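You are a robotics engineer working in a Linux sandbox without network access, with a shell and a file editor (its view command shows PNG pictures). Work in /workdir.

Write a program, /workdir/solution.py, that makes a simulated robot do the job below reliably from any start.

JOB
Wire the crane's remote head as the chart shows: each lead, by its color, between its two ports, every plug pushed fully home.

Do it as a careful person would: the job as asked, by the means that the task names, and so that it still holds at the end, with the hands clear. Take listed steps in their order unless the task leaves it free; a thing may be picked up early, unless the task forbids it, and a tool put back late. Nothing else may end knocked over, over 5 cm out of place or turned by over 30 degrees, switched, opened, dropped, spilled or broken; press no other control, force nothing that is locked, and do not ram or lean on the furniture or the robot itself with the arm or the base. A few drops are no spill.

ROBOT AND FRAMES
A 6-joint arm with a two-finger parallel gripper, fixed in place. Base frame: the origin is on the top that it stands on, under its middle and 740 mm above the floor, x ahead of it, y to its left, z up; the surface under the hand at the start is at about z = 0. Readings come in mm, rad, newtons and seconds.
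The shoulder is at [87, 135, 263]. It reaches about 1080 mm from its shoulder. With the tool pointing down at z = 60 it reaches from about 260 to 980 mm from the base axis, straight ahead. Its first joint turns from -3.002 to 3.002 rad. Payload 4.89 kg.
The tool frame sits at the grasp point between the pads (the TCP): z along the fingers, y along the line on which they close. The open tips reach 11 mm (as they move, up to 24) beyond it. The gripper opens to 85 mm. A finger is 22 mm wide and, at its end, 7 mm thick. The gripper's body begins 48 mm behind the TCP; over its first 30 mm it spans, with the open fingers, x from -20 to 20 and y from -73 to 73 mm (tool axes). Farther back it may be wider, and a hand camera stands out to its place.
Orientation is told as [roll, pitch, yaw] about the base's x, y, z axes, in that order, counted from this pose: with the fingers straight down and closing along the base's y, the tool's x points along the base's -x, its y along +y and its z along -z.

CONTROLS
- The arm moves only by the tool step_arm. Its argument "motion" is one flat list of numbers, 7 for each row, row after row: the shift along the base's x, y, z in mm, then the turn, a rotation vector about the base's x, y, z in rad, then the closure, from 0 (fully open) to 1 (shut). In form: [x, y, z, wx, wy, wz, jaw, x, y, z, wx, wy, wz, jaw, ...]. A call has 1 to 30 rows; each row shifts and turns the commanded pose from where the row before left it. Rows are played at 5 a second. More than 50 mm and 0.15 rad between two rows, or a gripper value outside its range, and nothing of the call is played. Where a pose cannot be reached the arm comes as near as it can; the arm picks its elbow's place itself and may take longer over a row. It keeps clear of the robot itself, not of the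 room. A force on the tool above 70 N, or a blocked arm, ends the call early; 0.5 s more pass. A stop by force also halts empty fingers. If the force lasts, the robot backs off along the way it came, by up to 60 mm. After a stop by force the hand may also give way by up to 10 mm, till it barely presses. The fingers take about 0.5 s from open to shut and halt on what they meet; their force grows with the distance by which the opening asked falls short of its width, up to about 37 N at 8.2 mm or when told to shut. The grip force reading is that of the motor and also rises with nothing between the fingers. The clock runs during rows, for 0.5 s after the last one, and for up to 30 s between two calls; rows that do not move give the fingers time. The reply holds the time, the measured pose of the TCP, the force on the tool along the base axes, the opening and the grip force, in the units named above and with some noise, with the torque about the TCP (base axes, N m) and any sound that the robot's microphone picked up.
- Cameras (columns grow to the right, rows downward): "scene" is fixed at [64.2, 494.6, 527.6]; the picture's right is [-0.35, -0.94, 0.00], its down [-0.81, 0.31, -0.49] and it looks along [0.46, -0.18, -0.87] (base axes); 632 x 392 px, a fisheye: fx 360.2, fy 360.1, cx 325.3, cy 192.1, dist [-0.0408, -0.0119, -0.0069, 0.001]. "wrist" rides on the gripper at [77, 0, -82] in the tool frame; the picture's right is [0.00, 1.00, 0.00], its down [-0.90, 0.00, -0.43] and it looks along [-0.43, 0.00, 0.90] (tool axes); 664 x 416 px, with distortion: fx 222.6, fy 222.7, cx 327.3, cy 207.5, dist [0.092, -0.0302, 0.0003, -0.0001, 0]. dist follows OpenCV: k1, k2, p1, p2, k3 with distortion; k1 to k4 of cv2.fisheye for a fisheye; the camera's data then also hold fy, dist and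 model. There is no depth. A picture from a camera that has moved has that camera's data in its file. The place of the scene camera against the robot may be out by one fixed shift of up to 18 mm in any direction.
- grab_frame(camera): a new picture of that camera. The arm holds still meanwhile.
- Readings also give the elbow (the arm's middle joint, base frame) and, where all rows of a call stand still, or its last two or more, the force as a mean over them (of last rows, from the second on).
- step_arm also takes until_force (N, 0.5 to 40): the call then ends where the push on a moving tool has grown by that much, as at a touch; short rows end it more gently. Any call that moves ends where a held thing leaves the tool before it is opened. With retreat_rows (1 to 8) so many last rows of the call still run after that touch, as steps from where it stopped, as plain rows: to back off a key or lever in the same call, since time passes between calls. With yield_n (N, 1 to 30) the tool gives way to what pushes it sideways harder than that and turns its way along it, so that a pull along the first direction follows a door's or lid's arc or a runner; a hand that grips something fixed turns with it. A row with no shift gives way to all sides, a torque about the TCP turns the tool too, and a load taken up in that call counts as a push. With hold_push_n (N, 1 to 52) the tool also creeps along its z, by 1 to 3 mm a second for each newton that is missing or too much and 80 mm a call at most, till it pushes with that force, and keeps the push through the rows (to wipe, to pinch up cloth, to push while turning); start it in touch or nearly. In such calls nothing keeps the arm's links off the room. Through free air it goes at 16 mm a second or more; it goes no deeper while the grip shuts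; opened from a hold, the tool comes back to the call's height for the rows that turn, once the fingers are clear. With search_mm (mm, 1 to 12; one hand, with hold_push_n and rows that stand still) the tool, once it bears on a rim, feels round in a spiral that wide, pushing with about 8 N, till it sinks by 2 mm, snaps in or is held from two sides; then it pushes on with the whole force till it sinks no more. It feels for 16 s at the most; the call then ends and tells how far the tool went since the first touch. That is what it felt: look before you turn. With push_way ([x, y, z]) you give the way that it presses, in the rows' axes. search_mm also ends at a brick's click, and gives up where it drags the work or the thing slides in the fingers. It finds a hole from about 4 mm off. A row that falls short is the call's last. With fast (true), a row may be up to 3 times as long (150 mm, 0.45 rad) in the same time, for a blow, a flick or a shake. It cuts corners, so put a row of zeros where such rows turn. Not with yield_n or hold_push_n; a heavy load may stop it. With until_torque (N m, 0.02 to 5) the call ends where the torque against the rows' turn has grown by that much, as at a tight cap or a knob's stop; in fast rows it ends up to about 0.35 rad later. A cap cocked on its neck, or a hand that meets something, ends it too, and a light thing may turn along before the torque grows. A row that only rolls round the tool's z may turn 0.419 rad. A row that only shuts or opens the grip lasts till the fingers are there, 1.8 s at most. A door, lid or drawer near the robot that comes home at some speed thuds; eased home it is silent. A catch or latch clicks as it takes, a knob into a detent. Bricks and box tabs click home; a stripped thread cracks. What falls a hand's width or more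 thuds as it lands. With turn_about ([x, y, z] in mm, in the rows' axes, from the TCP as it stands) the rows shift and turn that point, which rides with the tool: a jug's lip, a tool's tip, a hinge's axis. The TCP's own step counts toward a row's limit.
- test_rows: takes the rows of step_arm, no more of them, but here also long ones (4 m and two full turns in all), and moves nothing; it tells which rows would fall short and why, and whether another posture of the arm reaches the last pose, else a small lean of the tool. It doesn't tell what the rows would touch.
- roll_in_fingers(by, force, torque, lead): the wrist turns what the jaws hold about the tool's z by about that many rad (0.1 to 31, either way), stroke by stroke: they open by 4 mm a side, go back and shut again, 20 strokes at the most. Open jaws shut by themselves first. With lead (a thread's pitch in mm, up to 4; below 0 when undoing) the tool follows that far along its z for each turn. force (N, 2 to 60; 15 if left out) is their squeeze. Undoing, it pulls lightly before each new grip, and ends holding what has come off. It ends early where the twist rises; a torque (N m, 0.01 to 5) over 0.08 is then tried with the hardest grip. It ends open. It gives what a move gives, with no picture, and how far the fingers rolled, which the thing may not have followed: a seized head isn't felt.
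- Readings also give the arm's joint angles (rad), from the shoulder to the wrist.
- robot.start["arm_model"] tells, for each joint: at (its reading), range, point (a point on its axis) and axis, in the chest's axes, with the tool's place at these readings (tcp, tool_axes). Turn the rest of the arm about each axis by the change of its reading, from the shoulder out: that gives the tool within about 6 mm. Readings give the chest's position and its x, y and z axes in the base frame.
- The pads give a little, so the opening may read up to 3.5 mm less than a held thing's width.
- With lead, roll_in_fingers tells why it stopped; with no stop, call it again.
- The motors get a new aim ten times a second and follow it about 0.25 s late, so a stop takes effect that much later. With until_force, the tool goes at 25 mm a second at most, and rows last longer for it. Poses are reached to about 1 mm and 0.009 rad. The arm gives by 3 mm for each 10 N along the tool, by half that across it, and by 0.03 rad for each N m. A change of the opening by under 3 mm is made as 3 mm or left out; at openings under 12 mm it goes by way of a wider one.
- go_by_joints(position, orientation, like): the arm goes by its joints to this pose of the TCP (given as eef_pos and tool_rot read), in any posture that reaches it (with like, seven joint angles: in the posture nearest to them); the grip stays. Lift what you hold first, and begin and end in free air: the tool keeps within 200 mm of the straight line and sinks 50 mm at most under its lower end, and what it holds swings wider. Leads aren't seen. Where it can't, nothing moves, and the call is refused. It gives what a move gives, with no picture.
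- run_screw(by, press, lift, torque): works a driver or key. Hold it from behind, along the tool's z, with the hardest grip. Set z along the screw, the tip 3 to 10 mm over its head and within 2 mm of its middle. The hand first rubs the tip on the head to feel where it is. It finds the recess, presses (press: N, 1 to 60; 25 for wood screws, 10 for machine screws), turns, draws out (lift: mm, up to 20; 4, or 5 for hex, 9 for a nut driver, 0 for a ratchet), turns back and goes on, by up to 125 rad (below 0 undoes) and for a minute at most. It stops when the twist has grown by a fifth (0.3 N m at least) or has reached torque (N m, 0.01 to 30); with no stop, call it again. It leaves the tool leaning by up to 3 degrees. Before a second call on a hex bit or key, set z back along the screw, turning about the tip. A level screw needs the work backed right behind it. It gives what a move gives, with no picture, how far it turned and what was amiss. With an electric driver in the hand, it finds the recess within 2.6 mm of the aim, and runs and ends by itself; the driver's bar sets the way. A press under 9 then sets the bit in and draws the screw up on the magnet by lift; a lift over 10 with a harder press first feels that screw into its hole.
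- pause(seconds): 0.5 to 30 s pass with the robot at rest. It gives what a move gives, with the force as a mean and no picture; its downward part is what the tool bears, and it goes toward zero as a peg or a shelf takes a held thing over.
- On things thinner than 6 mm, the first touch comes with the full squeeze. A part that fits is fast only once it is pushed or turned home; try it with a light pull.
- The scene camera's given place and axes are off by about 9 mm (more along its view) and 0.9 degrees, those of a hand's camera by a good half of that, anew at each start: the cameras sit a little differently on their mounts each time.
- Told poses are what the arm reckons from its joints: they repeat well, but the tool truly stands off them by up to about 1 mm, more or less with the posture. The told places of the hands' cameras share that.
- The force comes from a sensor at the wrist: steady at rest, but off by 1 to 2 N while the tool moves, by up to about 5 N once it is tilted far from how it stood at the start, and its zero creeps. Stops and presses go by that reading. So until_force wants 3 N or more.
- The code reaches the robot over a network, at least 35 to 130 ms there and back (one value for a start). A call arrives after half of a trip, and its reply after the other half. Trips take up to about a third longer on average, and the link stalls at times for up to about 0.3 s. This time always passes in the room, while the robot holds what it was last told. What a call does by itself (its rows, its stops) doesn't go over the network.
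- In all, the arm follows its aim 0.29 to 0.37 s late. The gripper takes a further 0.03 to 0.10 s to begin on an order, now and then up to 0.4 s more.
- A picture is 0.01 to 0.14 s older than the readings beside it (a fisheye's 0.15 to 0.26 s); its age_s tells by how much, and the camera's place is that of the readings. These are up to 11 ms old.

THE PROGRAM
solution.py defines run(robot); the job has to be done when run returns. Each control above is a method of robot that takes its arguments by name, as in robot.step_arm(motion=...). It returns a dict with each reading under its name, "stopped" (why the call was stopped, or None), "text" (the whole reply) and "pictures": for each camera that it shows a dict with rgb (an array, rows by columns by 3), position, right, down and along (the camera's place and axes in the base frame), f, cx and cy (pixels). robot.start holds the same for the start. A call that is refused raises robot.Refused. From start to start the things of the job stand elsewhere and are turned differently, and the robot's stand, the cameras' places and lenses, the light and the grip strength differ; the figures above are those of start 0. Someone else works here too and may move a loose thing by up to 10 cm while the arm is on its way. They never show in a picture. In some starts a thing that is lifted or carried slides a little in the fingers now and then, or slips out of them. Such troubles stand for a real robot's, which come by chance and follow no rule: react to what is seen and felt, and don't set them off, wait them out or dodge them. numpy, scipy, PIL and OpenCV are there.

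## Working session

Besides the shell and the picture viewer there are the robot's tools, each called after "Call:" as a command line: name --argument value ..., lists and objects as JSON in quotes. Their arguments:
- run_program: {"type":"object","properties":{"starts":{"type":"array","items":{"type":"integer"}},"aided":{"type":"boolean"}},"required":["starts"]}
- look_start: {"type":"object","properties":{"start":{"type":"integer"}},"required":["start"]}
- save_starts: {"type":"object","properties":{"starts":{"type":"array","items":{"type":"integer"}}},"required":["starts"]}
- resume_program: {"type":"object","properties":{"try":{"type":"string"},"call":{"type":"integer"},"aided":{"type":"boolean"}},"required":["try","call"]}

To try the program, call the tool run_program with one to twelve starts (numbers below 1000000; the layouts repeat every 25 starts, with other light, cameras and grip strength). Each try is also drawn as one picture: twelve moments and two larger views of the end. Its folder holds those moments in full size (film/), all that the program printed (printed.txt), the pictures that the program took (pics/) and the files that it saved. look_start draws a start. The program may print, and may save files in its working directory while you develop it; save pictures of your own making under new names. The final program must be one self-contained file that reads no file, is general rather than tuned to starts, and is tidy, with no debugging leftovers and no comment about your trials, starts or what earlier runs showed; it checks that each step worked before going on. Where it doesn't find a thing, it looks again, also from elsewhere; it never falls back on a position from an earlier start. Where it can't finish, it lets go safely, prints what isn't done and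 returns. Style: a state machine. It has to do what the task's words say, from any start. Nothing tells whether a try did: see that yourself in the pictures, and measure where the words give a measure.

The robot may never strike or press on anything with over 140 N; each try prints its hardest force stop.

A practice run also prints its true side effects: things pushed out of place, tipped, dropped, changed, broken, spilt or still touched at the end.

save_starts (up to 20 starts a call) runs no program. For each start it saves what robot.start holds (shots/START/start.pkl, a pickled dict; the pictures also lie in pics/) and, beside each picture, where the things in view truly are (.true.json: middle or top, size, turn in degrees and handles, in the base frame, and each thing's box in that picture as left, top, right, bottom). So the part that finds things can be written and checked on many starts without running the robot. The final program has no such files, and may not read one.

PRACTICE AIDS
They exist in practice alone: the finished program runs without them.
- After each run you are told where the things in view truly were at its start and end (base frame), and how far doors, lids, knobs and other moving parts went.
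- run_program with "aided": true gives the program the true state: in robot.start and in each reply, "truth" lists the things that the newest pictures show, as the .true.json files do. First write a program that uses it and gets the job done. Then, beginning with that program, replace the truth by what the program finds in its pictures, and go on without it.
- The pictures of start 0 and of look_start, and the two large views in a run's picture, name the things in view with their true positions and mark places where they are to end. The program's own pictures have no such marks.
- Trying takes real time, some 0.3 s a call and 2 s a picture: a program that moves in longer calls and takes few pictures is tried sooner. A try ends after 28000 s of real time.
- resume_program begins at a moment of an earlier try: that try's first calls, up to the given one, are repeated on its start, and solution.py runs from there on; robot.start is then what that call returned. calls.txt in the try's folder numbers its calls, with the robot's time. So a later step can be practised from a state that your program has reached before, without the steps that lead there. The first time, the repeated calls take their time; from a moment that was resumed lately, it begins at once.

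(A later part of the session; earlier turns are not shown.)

```bash
cd /workdir && cat dev/p3_rig.py dev/p4_ports.py
```

```text
# ---------------------------------------------------------------- the row of devices

DEVICE_TOP = 76.0
DEVICE_DEPTH = 118.0
SCREW_TABS = np.array([165.0, 0.0, -215.0, -390.0])


@dataclass
class Rig:
    origin: np.ndarray
    angle: float

    def point(self, u, v, z=0.0):
        u, v, z = (np.asarray(a, float)[..., None] for a in np.broadcast_arrays(u, v, z))
        return self.origin + u * heading(self.angle) + v * heading(self.angle + np.pi / 2) + z * UP

    def local(self, points):
        return (points - self.origin) @ turned(self.angle)

    @property
    def inward(self):
        """The yaw of a plug that points into a port."""
        return self.angle - np.pi / 2


def tints(rgb):
    """How red, green, blue and yellow each pixel is, whatever its brightness."""
    red, green, blue = cv2.split(cv2.GaussianBlur(np.float32(rgb), (0, 0), 0.6))
    total = red + green + blue + 20
    return {"red": (red - np.maximum(green, blue)) / total,
            "green": (green - np.maximum(red, blue)) / total,
            "blue": (blue - (2 * red + green) / 3) / total,
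            "yellow": (np.minimum(red, green) - blue) / total}


def find_rig(views):
    """Finds the red battery beside the blue controller; gives the rig and how well it fits."""
    cell, reach = 5.0, 50
    x, y = np.meshgrid(np.arange(-400, 1150, cell), np.arange(-1150, 1150, cell))
    grid = np.stack([x, y, np.full_like(x, DEVICE_TOP)], -1)
    layers = {"red": [], "blue": []}
    for view in views:
        tint, clear, pixels = tints(view.rgb), view.clear(), view.project(grid)
        layers["red"].append(sample(ramp(tint["red"], 0.08, 0.14) * clear, pixels))
        layers["blue"].append(sample(ramp(tint["blue"], 0.015, 0.05) * clear, pixels))
    agreed = {name: np.sort(layer, 0)[-2] for name, layer in layers.items()}
    offsets = np.stack(np.meshgrid(*[np.arange(-reach, reach + 1) * cell] * 2), -1)
    best = (0.0, None)
    for angle in np.radians(np.arange(-180, 180, 4)):
        u, v = np.moveaxis(offsets @ turned(angle)[:2, :2], -1, 0)
        scores = []
        for name, middle, half in (("red", 140, 42), ("blue", -25, 89)):
            outside = np.maximum(np.abs(u - middle) - half, np.abs(v) - DEVICE_DEPTH / 2)
            top, rim = outside < 0, (outside >= 0) & (outside < 35)
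            kernel = np.float32(top / top.sum() - rim / rim.sum())
            scores.append(cv2.filter2D(agreed[name], -1, kernel, borderType=cv2.BORDER_CONSTANT))
        score = np.minimum(*scores) + 0.5 * np.maximum(*scores) * (np.minimum(*scores) > 0.1)
        at = np.unravel_index(score.argmax(), score.shape)
        if score[at] > best[0]:
            origin = Rig(grid[at] * [1, 1, 0], angle).point(-25, DEVICE_DEPTH / 2)
            best = (score[at] / 1.0, Rig(origin, angle))
    return best[1], best[0]


# ---------------------------------------------------------------- ports

PORT_HEIGHT = 40.0
FACE_CELL = 0.5
LABEL_RISE = 21.3
LABELS = {"OUT": (34.8, 12.2, -0.25), "POWER": (52.4, 10.4, 0.1), "PAN": (33.4, 12.2, 0.25),
          "TILT": (34.8, 12.2, -0.2), "VIDEO": (51.0, 12.2, 0.4)}  # width, height, offset along u
RIMS = {"red": (7.5, 7.5), "green": (13.5, 10.0), "blue": (13.5, 10.0), "white": (16.0, 6.5)}


@dataclass(frozen=True)
class Port:
    device: str
    label: str
    colour: str
    u: float

    def __str__(self):
        return f"{self.device} {self.label}"


PORTS = [Port("battery", "OUT", "red", 165), Port("controller", "POWER", "red", 60),
         Port("controller", "PAN", "green", 0), Port("controller", "TILT", "blue", -60),
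         Port("head", "PAN", "green", -155), Port("head", "TILT", "blue", -215),
         Port("head", "VIDEO", "white", -275), Port("monitor", "VIDEO", "white", -390)]


def face_grid(margin=0.0):
    """Offsets (u, z) from a port's middle that cover it and its label, as seen from the front."""
    return np.meshgrid(np.arange(29 + margin, -29.1 - margin, -FACE_CELL),
                       np.arange(31 + margin, -10.1 - margin, -FACE_CELL))


def fine_detail(image):
    return cv2.GaussianBlur(image, (0, 0), 0.8) - cv2.GaussianBlur(image, (0, 0), 6)


@cache
def port_pattern(port):
    """What a port looks like: a bright rim round a dark hole, under its white label."""
    u, z = face_grid()
    word = np.zeros((200, 700), np.uint8)
    cv2.putText(word, port.label, (30, 150), cv2.FONT_HERSHEY_SIMPLEX, 4, 255, 17, cv2.LINE_AA)
    left, top, width, height = cv2.boundingRect(word)
    wide, high, offset = LABELS[port.label]
    pixels = np.stack([left + width * (0.5 - (u - offset) / wide),
                       top + height * (0.5 - (z - LABEL_RISE) / high)], -1)
    half = np.array(RIMS[port.colour]) / 2
    edge = np.hypot(u, z) - half[0] if port.colour == "red" else np.maximum(abs(u) - half[0], abs(z) - half[1])
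    hole = 1.2 * np.exp(-(edge / 0.7) ** 2) - 0.6 * (edge < -0.5)
    return fine_detail(np.float32(sample(word, pixels) / 255 + hole))


def sight_ports(view, rig, margin):
    """Where the ports show in a view, within margin of where the rig has them: [(port, pixel)]."""
    brightness, clear = np.log(np.float32(view.rgb[..., 1]) + 12), view.clear()
    sightings = []
    for port in PORTS:
        sight = rig.local(view.place) - [port.u, 0, PORT_HEIGHT]
        u, z = face_grid()
        cover = sample(clear, view.project(rig.point(port.u + u[::8, ::8], 0, PORT_HEIGHT + z[::8, ::8])))
        if cover.mean() < 0.97 or sight[1] / np.dot(sight, sight) < 0.0017:
            continue
        u, z = face_grid(margin)
        patch = sample(brightness, view.project(rig.point(port.u + u, 0, PORT_HEIGHT + z)), 4.0)
        scores = cv2.matchTemplate(fine_detail(patch), port_pattern(port), cv2.TM_CCOEFF_NORMED)
        row, column = np.unravel_index(scores[1:-1, 1:-1].argmax(), np.array(scores.shape) - 2)
        near = scores[row:row + 3, column:column + 3]
        if near[1, 1] == near.max() and near[1, 1] > 0.4:
            peak = [at + 1 + (line[0] - line[2]) / (2 * (line[0] - 2 * line[1] + line[2]) - 1e-9)
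                    for at, line in ((column, near[1]), (row, near[:, 1]))]
            du, dz = margin - FACE_CELL * np.array(peak)
            sightings.append((port, view.project(rig.point(port.u + du, 0, PORT_HEIGHT + dz)), near[1, 1]))
    return sightings


def fit_rig(views, rig, mount, margin):
    """Fits the rig's pose and the camera's mount (changed in place) to the ports in the views.

    Gives the rig and the ports whose sightings agree with it, one entry for each sighting.
    """
    sightings = [(view, sight_ports(view, rig, margin)) for view in views]
    sightings = [(view, seen) for view, seen in sightings if seen]
    if not sightings:
        return rig, []
    spread = np.array([4.0, 4.0, 4.0, 0.008, 0.008, 0.008])

    def misses(values):
        mount[:] = values[4:]
        trial = Rig(values[:3], values[3])
        return np.concatenate([view.project(trial.point([s[0].u for s in seen], 0, PORT_HEIGHT))
                               - [s[1] for s in seen] for view, seen in sightings])

    def residuals(values):
        return np.r_[misses(values).ravel(), 0.3 * values[4:] / spread, 0.3 * values[2] / 3]

    values = np.r_[rig.origin, rig.angle, mount]
    for scale in (margin / 2, margin / 8, 0.4):
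        values = least_squares(residuals, values, loss="cauchy", f_scale=max(scale, 0.4),
                               x_scale=np.r_[4, 4, 4, 0.01, spread]).x
    ports = [s[0] for _, seen in sightings for s in seen]
    fit_rig.dbg=(sightings,misses(values))
    return Rig(values[:3], values[3]), [p for p, miss in zip(ports, misses(values)) if np.hypot(*miss) < 1.2]
```

```bash
cd /workdir && cat dev/p5_plugs.py dev/p6_hand.py
```

```text
# ---------------------------------------------------------------- plugs and leads in pictures

COLOURS = ("red", "green", "blue", "white")
BODY_LENGTH = 32.0
BODIES = {"red": (13.0, 13.0), "green": (15.0, 14.0), "blue": (15.0, 14.0), "white": (21.0, 13.0)}
NOSES = {"red": (10.0, 5.5, 5.5), "green": (13.0, 11.7, 8.0), "blue": (13.0, 11.7, 8.0), "white": (9.0, 14.0, 4.5)}


@dataclass(frozen=True, eq=False)
class Plug:
    """A plug by the middle of its body; the x of its axes points along the nose."""
    colour: str
    centre: np.ndarray
    yaw: float
    pitch: float = 0.0
    on_side: bool = False
    match: float = 0.0

    @property
    def axes(self):
        return turned(self.yaw, self.pitch)

    @property
    def section(self):
        """Width and height as it lies."""
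        return BODIES[self.colour][::-1 if self.on_side else 1]

    def flat(self):
        """The same plug, taken to lie on its broad face."""
        return replace(self, on_side=False, centre=np.r_[self.centre[:2], BODIES[self.colour][1] / 2])

    def outlines(self):
        """Corner points of the body, the sleeve, the start of the cable and the nose."""
        rear = -BODY_LENGTH / 2
        nose, *nose_section = NOSES[self.colour]
        nose_section = nose_section[::-1 if self.on_side else 1]
        parts = [prism(rear, -rear, *np.subtract(self.section, 0.8)), cone(rear, 4.2, rear - 11, 2.8),
                 cone(rear - 11, 2.3, rear - 22, 2.3), prism(-rear, nose - rear, *nose_section)]
        axes = self.axes
        return [self.centre + part @ axes.T for part in parts]


@cache
def prism(back, front, width, height):
    return np.array([[x, y * width / 2, z * height / 2] for x in (back, front) for y in (-1, 1) for z in (-1, 1)])


@cache
def cone(back, back_radius, front, front_radius):
    return np.array([[x, radius * np.cos(turn), radius * np.sin(turn)] for turn in np.arange(6) * np.pi / 3
                     for x, radius in ((back, back_radius), (front, front_radius))])


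def depth_inside(corners, pixels):
    """How far each pixel lies inside the hull of the corners; below 0 outside."""
    hull = corners[cv2.convexHull(np.float32(corners), returnPoints=False).ravel()]
    edges = np.roll(hull, -1, 0) - hull
    normals = edges[:, ::-1] * [-1, 1] / (np.hypot(*edges.T)[:, None] + 1e-9)
    return (normals @ pixels.T - (normals * hull).sum(1)[:, None]).min(0)


class Survey:
    """A view sorted by colour: maps[colour] is how surely a pixel has it; metal counts as white."""

    def __init__(self, view, rig):
        self.view = view
        self.table = self.table_mask(rig)
        red, green, blue = cv2.split(cv2.GaussianBlur(np.float32(view.rgb), (0, 0), 0.6))
        yellow = np.float32(np.interp(green, [100, 200], [1.8, 0.55]))
        least_blue = np.float32(np.interp(green, [115, 150], [0.10, 0.03]))
        self.strengths = {
            "red": ((red - green - yellow * np.maximum(green - blue, 0)) / np.minimum(red + green + 40, 300) - 0.025) / 0.08,
            "green": ((green - np.maximum(red, blue)) / (red + green + 40) - 0.02) / 0.08,
            "blue": ((blue - red) / (blue + red + 60) - least_blue) / 0.07 * ramp(blue - green, -4, 4)}
        self.maps = {colour: ramp(strength, 0, 1) for colour, strength in self.strengths.items()}
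        vivid = np.maximum.reduce(list(self.maps.values()))
        pale = self.paleness(green, blue, vivid)
        fringe = cv2.dilate(self.maps["blue"], np.ones((3, 3)))
        self.strengths["white"] = np.minimum((pale - 0.04) / 0.12, 1.6) * (1 - np.maximum(vivid, fringe))
        self.strengths["blue"] = np.maximum(self.strengths["blue"], fringe * ramp(pale, 0.1, 0.4))
        self.maps = {colour: ramp(strength, 0, 1) for colour, strength in self.strengths.items()}
        self.bare = self.table * (1 - np.maximum.reduce(list(self.maps.values())))

    def table_mask(self, rig):
        """1 where the view shows the table in front of the devices, or what lies on it."""
        height, width = self.view.rgb.shape[:2]
        rays = self.view.rays(np.stack(np.mgrid[:height:4, :width:4][::-1], -1) + 1.5) @ turned(rig.angle)
        eye = rig.local(self.view.place)
        u, v, _ = np.moveaxis(eye + rays * (eye[2] / np.maximum(-rays[..., 2:], 1e-3)), -1, 0)
        nearest = 3 + max(0.0, -eye[1]) * DEVICE_TOP / max(eye[2] - DEVICE_TOP, 1.0)
        on_tab = (v < 27) & (np.abs(u[..., None] - SCREW_TABS).min(-1) < 14)
        ahead = (v > nearest) & (v < 520) & (u > -600) & (u < 380) & ~on_tab
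        return cv2.resize(np.float32(ahead), (width, height)) * self.view.clear()

    def paleness(self, green, blue, vivid):
        """How much less yellow a pixel is than the table, be that in the sun or in the shade."""
        pale = (blue + 4) / (green + 4)
        bare = (self.table > 0.9) & (cv2.dilate(vivid, np.ones((5, 5))) < 0.3) & (pale < 1.0)
        levels = np.geomspace(12, 256, 9)
        bands = [pale[bare & (green >= low) & (green < high)] for low, high in zip(levels, levels[1:])]
        known = [(level, np.median(band)) for level, band in zip(1.2 * levels, bands) if len(band) > 200]
        pale -= np.interp(green, *zip(*known or [(0, 0.75)]))
        coarse = np.uint8(np.clip(128 + 250 * pale * bare, 0, 255))[::4, ::4]
        return pale - cv2.resize(np.float32(cv2.medianBlur(coarse, 25)) - 128, pale.shape[::-1]) / 250

    def scale(self, point):
        """Pixels for each mm at a point."""
        return self.view.focal[0] / np.linalg.norm(point - self.view.place)

    def shows(self, plug):
        """The share of a plug's corners that nothing of the robot or the devices hides."""
        return sample(self.table, self.view.project(np.concatenate(plug.outlines()[::3]))).mean()

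    def blobs(self, colour, rig):
        """Places where the colour is too thick for a cable."""
        cell = 1.5
        u, v, _ = rig.local(self.view.place)
        grid = rig.point(*np.meshgrid(u + np.arange(-330, 330, cell), np.arange(max(v - 260, 0), v + 260, cell)), 8)
        flat = sample(self.maps[colour] * self.table, self.view.project(grid))
        disc = cv2.getStructuringElement(cv2.MORPH_ELLIPSE, (9, 9))
        thick = cv2.filter2D(flat, -1, disc / disc.sum())
        thick = np.uint8(thick > np.maximum(0.5, 0.75 * cv2.dilate(flat, disc)))
        count, _, stats, middles = cv2.connectedComponentsWithStats(thick)
        return [grid[round(middles[i, 1]), round(middles[i, 0])] for i in range(1, count) if 12 < stats[i, 4] < 900]


class Patch:
    """The pixels of a survey round a plug, to hold that plug's silhouette against."""

    def __init__(self, survey, plug, margin, any_yaw=False):
        self.view = survey.view
        scale = survey.scale(plug.centre)
        stride = max(1, round(scale * (1.5 if any_yaw else 0.8)))
        corners = np.concatenate(plug.outlines()[:2] + plug.outlines()[3:])
        if any_yaw:
            corners = plug.centre + np.array([30 * heading(turn) for turn in np.arange(8) * np.pi / 4])
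        corners = self.view.project(corners)
        low = np.clip(corners.min(0) - margin * scale, 0, None).astype(int)
        high = np.minimum(corners.max(0) + margin * scale + 1, survey.table.shape[::-1]).astype(int)
        pixels = np.mgrid[low[0]:max(high[0], low[0]):stride, low[1]:max(high[1], low[1]):stride].reshape(2, -1).T
        self.pixels = pixels[depth_inside(corners, pixels) > -margin * scale]
        at = self.pixels[:, 1], self.pixels[:, 0]
        strength = survey.strengths[plug.colour][at]
        core = np.hypot(*(self.pixels - self.view.project(plug.centre)).T) < 7 * scale
        level = max(0.5, np.percentile(np.r_[0, strength[core]], 60))
        self.own = ramp(strength, max(0, 0.2 * level - 0.3), 0.6 * level)
        metal = (survey.maps["white"][at] + survey.maps["blue"][at]) * (plug.colour != "white")
        self.solid = np.minimum(1, self.own + metal)
        others = sum(survey.maps[colour][at] for colour in COLOURS if colour not in (plug.colour, "white"))
        self.weight = survey.table[at] * np.clip(1 - others, 0.25, 1) * stride / scale

    def compare(self, plug):
        """What is expected and what is seen, of the plug's own colour and of it together with metal."""
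        *coloured, nose = [ramp(depth_inside(self.view.project(part), self.pixels), -1.3, 1.3)
                           for part in plug.outlines()]
        coloured = np.maximum.reduce(coloured)
        tinted = nose * self.own * (plug.colour in ("white", "blue"))
        expected = np.r_[np.maximum(coloured, tinted), np.maximum(coloured, nose)]
        weight = np.tile(self.weight, 2)
        return expected * weight, np.r_[self.own, self.solid] * weight


def overlap(patches, plug):
    expected, seen = np.concatenate([patch.compare(plug) for patch in patches], 1)
    return np.minimum(expected, seen).sum() / (np.maximum(expected, seen).sum() + 1e-6)


def refine(plug, surveys, free):
    """Fits a plug's silhouette to the surveys; free says how far (x, y, z, yaw, pitch) may stray."""
    free = np.array(free, float)
    for margin in (6.0, 3.5):
        patches, first = [Patch(survey, plug, margin) for survey in surveys], plug

        def moved(values):
            shift = values * free
            return replace(first, centre=first.centre + shift[:3], yaw=first.yaw + shift[3], pitch=first.pitch + shift[4])

        def residuals(values):
            trial = moved(values)
            resting = [(trial.centre[2] - level) / max(free[2], 1e-3), trial.pitch / max(free[4], 1e-3)] if free[2] else [0, 0]
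            return np.concatenate([np.subtract(*patch.compare(trial)) for patch in patches] + [values * 0.1, resting])

        level = plug.section[1] / 2
        values = np.zeros(5)
        for _ in range(5):
            misses = residuals(values)
            slopes = np.array([(residuals(values + 0.03 * step) - misses) / 0.03 if free @ step else 0 * misses
                               for step in np.eye(5)])
            change = -np.linalg.solve(slopes @ slopes.T + 0.5 * np.eye(5), slopes @ misses)
            values += 1.3 * change
            if np.abs(change).max() < 0.02:
                break
        plug = moved(values)
    return replace(plug, match=overlap([Patch(survey, plug, 3.5) for survey in surveys], plug))


def best_surveys(plug, surveys, count):
    """The surveys that show a plug best."""
    rated = [(survey.scale(plug.centre) * survey.shows(plug) ** 3, survey) for survey in surveys]
    rated.sort(key=lambda pair: -pair[0])
    return [survey for rating, survey in rated[:count] if rating > max(0.3, 0.6 * rated[0][0])]


def plug_at(colour, point, surveys):
    """The plug that best explains a blob of its colour, or None."""
    guess = Plug(colour, np.r_[point[:2], BODIES[colour][1] / 2], 0.0)
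    surveys = best_surveys(guess, surveys, 2)
    if not surveys:
        return None
    patches = [Patch(surveys[0], guess, 2.0, any_yaw=True)]
    yaw = max(np.arange(12) * np.pi / 12, key=lambda yaw: sum(overlap(patches, replace(guess, yaw=yaw + half)) for half in (0, np.pi)))
    trials = [replace(guess, yaw=yaw + half, on_side=on_side, centre=np.r_[point[:2], BODIES[colour][1 - on_side] / 2])
              for half in (0, np.pi) for on_side in {False, colour == "white"}]
    return max((refine(trial, surveys, (4, 4, 0, 0.15, 0)) for trial in trials), key=lambda plug: plug.match)


def find_plugs(colour, surveys, rig):
    """All that may be a plug of this colour lying on the table, the surest first."""
    points, plugs = [], []
    for survey in surveys:
        for point in survey.blobs(colour, rig):
            if all(np.linalg.norm(point - other) > 9 for other in points):
                points.append(point)
    found = [plug for point in points if (plug := plug_at(colour, point, surveys))
             and rig.local(np.concatenate(plug.outlines()[::3]))[:, 1].min() > -3]
    for plug in sorted(found, key=lambda plug: -plug.match):
        if all(np.linalg.norm(plug.centre - other.centre) > 12 for other in plugs):
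            plugs.append(plug)
    return plugs


# ---------------------------------------------------------------- the hand among the things

# Boxes round the row, the head's camera, the screen, the joystick and the chart: u, half width, front v, top.
FIXTURES = [(-110, 330, 0, DEVICE_TOP), (-220, 80, -35, 190), (-390, 80, -80, 190), (0, 25, -62, 140),
            (-110, 240, -140, 120), (-110, 240, -200, 240), (-110, 240, -260, 380)]
LINK_RADIUS = 52.0
WRIST_RANGE = 2.85
FINGER_WIDTH, FINGER_THICKNESS = 22.0, 7.5
HOLDS = [(False, 0, 0), (False, 20, 15), (True, -33, 20), (True, -18, 30)]  # camera ahead of the plug, lean, drawback


@cache
def hand_hull(opening):
    """Points on the outside of the hand and its camera, with x ahead and z up the tool."""
    tip, gap = -finger_reach(opening), opening / 2
    knuckle = np.interp(opening, [0, 40, 85], [63, 68, 74])
    outline = np.array([[11, gap + 7.5, tip], [11, gap + 10, tip + 20], [20, gap + 31, tip + 42],
                        [20, knuckle, 66], [20, knuckle, 90]])
    edge = np.concatenate([np.linspace(low, high, 6) for low, high in zip(outline, outline[1:])])
    fingers = [edge * [x, y, 1] for x in (-1, 0, 1) for y in (-1, 1)]
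    body = [radius * heading(turn) + height * UP for turn in np.arange(12) * np.pi / 6
            for radius, height in ((42, 70), (42, 150), (55, 160), (55, 250))]
    camera = prism(-105, -55, 50, 40) + 97 * UP
    return np.concatenate(fingers + [body, camera])


def arm_spine(place, axes):
    """Points along the forearm and the wrist, with the tool at this pose."""
    last = place + 242 * axes[:, 2]
    left = heading(Arm.free_yaw(last) + np.pi / 2)
    across = np.cross(left, axes[:, 2])
    middle = last - 100 * across / np.linalg.norm(across)
    first = middle - 127 * left
    shoulder = SHOULDER + 7 * left
    span = np.linalg.norm(first - shoulder)
    way = (first - shoulder) / span
    along = (UPPER_ARM ** 2 - FOREARM ** 2 + span ** 2) / (2 * span)
    elbow = shoulder + along * way + np.sqrt(max(0, UPPER_ARM ** 2 - along ** 2)) * np.cross(way, left)
    return np.concatenate([np.linspace(elbow, first, 10), np.linspace(first - 15 * left, middle, 5), [last]])


def clearance(rig, place, angles, opening, seated=()):
    """The least distance of hand and arm from the devices and from the plugs seated in them."""
    boxes = FIXTURES + [(port.u, 11, 48, PORT_HEIGHT + 8) for port in seated]
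    middle, half, front, top = np.array(boxes).T[..., None]

    def beyond(points):
        u, v, z = rig.local(points).T
        return np.array([abs(u - middle) - half, v - front, z - top])

    axes = turned(*angles)
    return min(beyond(place + hand_hull(round(opening)) @ axes.T).max(0).min(),
               np.linalg.norm(np.maximum(beyond(arm_spine(place, axes)), 0), axis=0).min() - LINK_RADIUS)


def clutter(points, surveys):
    """How surely something lies at each point: it is free if any view shows bare table behind it."""
    return 1 - np.max([sample(survey.bare, survey.view.project(points)) for survey in surveys], 0)


def covered(points, surveys):
    """How surely something lies on the table at each point, or no view shows it."""
    shown, bare = np.moveaxis([[sample(layer, survey.view.project(points)) for layer in (survey.table, survey.bare)]
                               for survey in surveys], 1, 0)
    return np.maximum((shown - bare).max(0), 1 - shown.max(0))


def in_loop(rig, colour, point):
    """Whether a point lies where the loop of that lead will come to lie."""
    one, other = (port.u for port in PORTS if port.colour == colour)
    u, v, _ = rig.local(point)
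    return np.hypot((u - (one + other) / 2) / (abs(one - other) / 2 + 45), max(0, v - 60) / 165) < 1


def seated_plug(rig, port, gap=0.0):
    return Plug(port.colour, rig.point(port.u, BODY_LENGTH / 2 + gap, PORT_HEIGHT), rig.inward)


@dataclass(frozen=True, eq=False)
class Grasp:
    """A way to take a plug by its sides from above."""
    plug: Plug
    yaw: float  # of the hand, counted without wrapping
    lean: float
    roll: float
    back: float  # of the fingertips' middle, behind the body's
    lift: float  # of the fingertips' lowest edge, over the plug's underside
    opening: float

    @property
    def angles(self):
        return np.array([self.yaw, self.lean, self.roll])

    @property
    def kind(self):
        return self.plug.colour, np.cos(self.yaw - self.plug.yaw) > 0, self.lean, self.roll

    @property
    def tip(self):
        corner = np.abs(turned(*self.angles)[2, :2]) @ [FINGER_WIDTH / 2, self.opening / 2 + FINGER_THICKNESS]
        rise = self.lift + corner - self.plug.section[1] / 2
        return self.plug.centre - self.back * heading(self.plug.yaw) + rise * UP

    @property
    def place(self):
        return self.tip + finger_reach(self.plug.section[0]) * turned(*self.angles)[:, 2]

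    def fouling(self, surveys):
        """About how many cubic mm of other things the fingers would meet as they sink and close."""
        reach = np.arange(self.plug.section[0] / 2 + 3.5, self.opening / 2 + FINGER_THICKNESS + 2, 2)
        swept = np.stack(np.meshgrid(np.arange(-12, 13, 2), np.r_[-reach, reach], np.arange(1, 34, 2)), -1)
        points = self.tip + swept.reshape(-1, 3) @ turned(*self.angles).T
        return 8 * ramp(clutter(points, surveys), 0.35, 0.75).sum()


def plugging_grasps(plug, swing, port_place):
    """Grasps from which the wrist can swing the plug into its port, each with what speaks against it."""
    for reverse, lean, drawback in HOLDS:
        yaw = Arm.yaw_near(plug.yaw + swing + np.pi * reverse, port_place) - swing
        if abs(yaw - Arm.free_yaw(plug.centre)) > WRIST_RANGE:
            continue
        for back, lift, play in product((0, 4, -3, 8), (1.5, 5.5), (15, 9)):
            grasp = Grasp(plug, yaw, np.radians(lean), 0.0, 4 - abs(lean) / 9 + back, lift, plug.section[0] + play)
            yield grasp, drawback + 5 * abs(back) + 40 * (lift > 2) + 25 * (play < 12)


def moving_grasps(plug):
    """Grasps that are good enough to move the plug aside, each with what speaks against it."""
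    for half, lean, roll, back, lift, play in product((0.0, np.pi), (0, 25, -25), (0, -7, 7, -13, 13, -19, 19),
                                                      (2, -6, 10, -14, 18), (1.0, 5.5), (9, 15)):
        grasp = Grasp(plug, Arm.yaw_near(plug.yaw + half, plug.centre), *np.radians([lean, roll]), back, lift,
                      plug.section[0] + play)
        upper_pad = grasp.tip[2] + plug.section[0] / 2 * abs(np.sin(grasp.roll)) - 8 * abs(np.sin(grasp.lean))
        if abs(grasp.yaw - Arm.free_yaw(plug.centre)) < WRIST_RANGE and upper_pad < plug.centre[2] + 3.5:
            yield grasp, 3 * abs(roll) + 2 * abs(lean) + 5 * abs(back - 2) + 30 * (lift > 2) + 15 * (play < 12)
```

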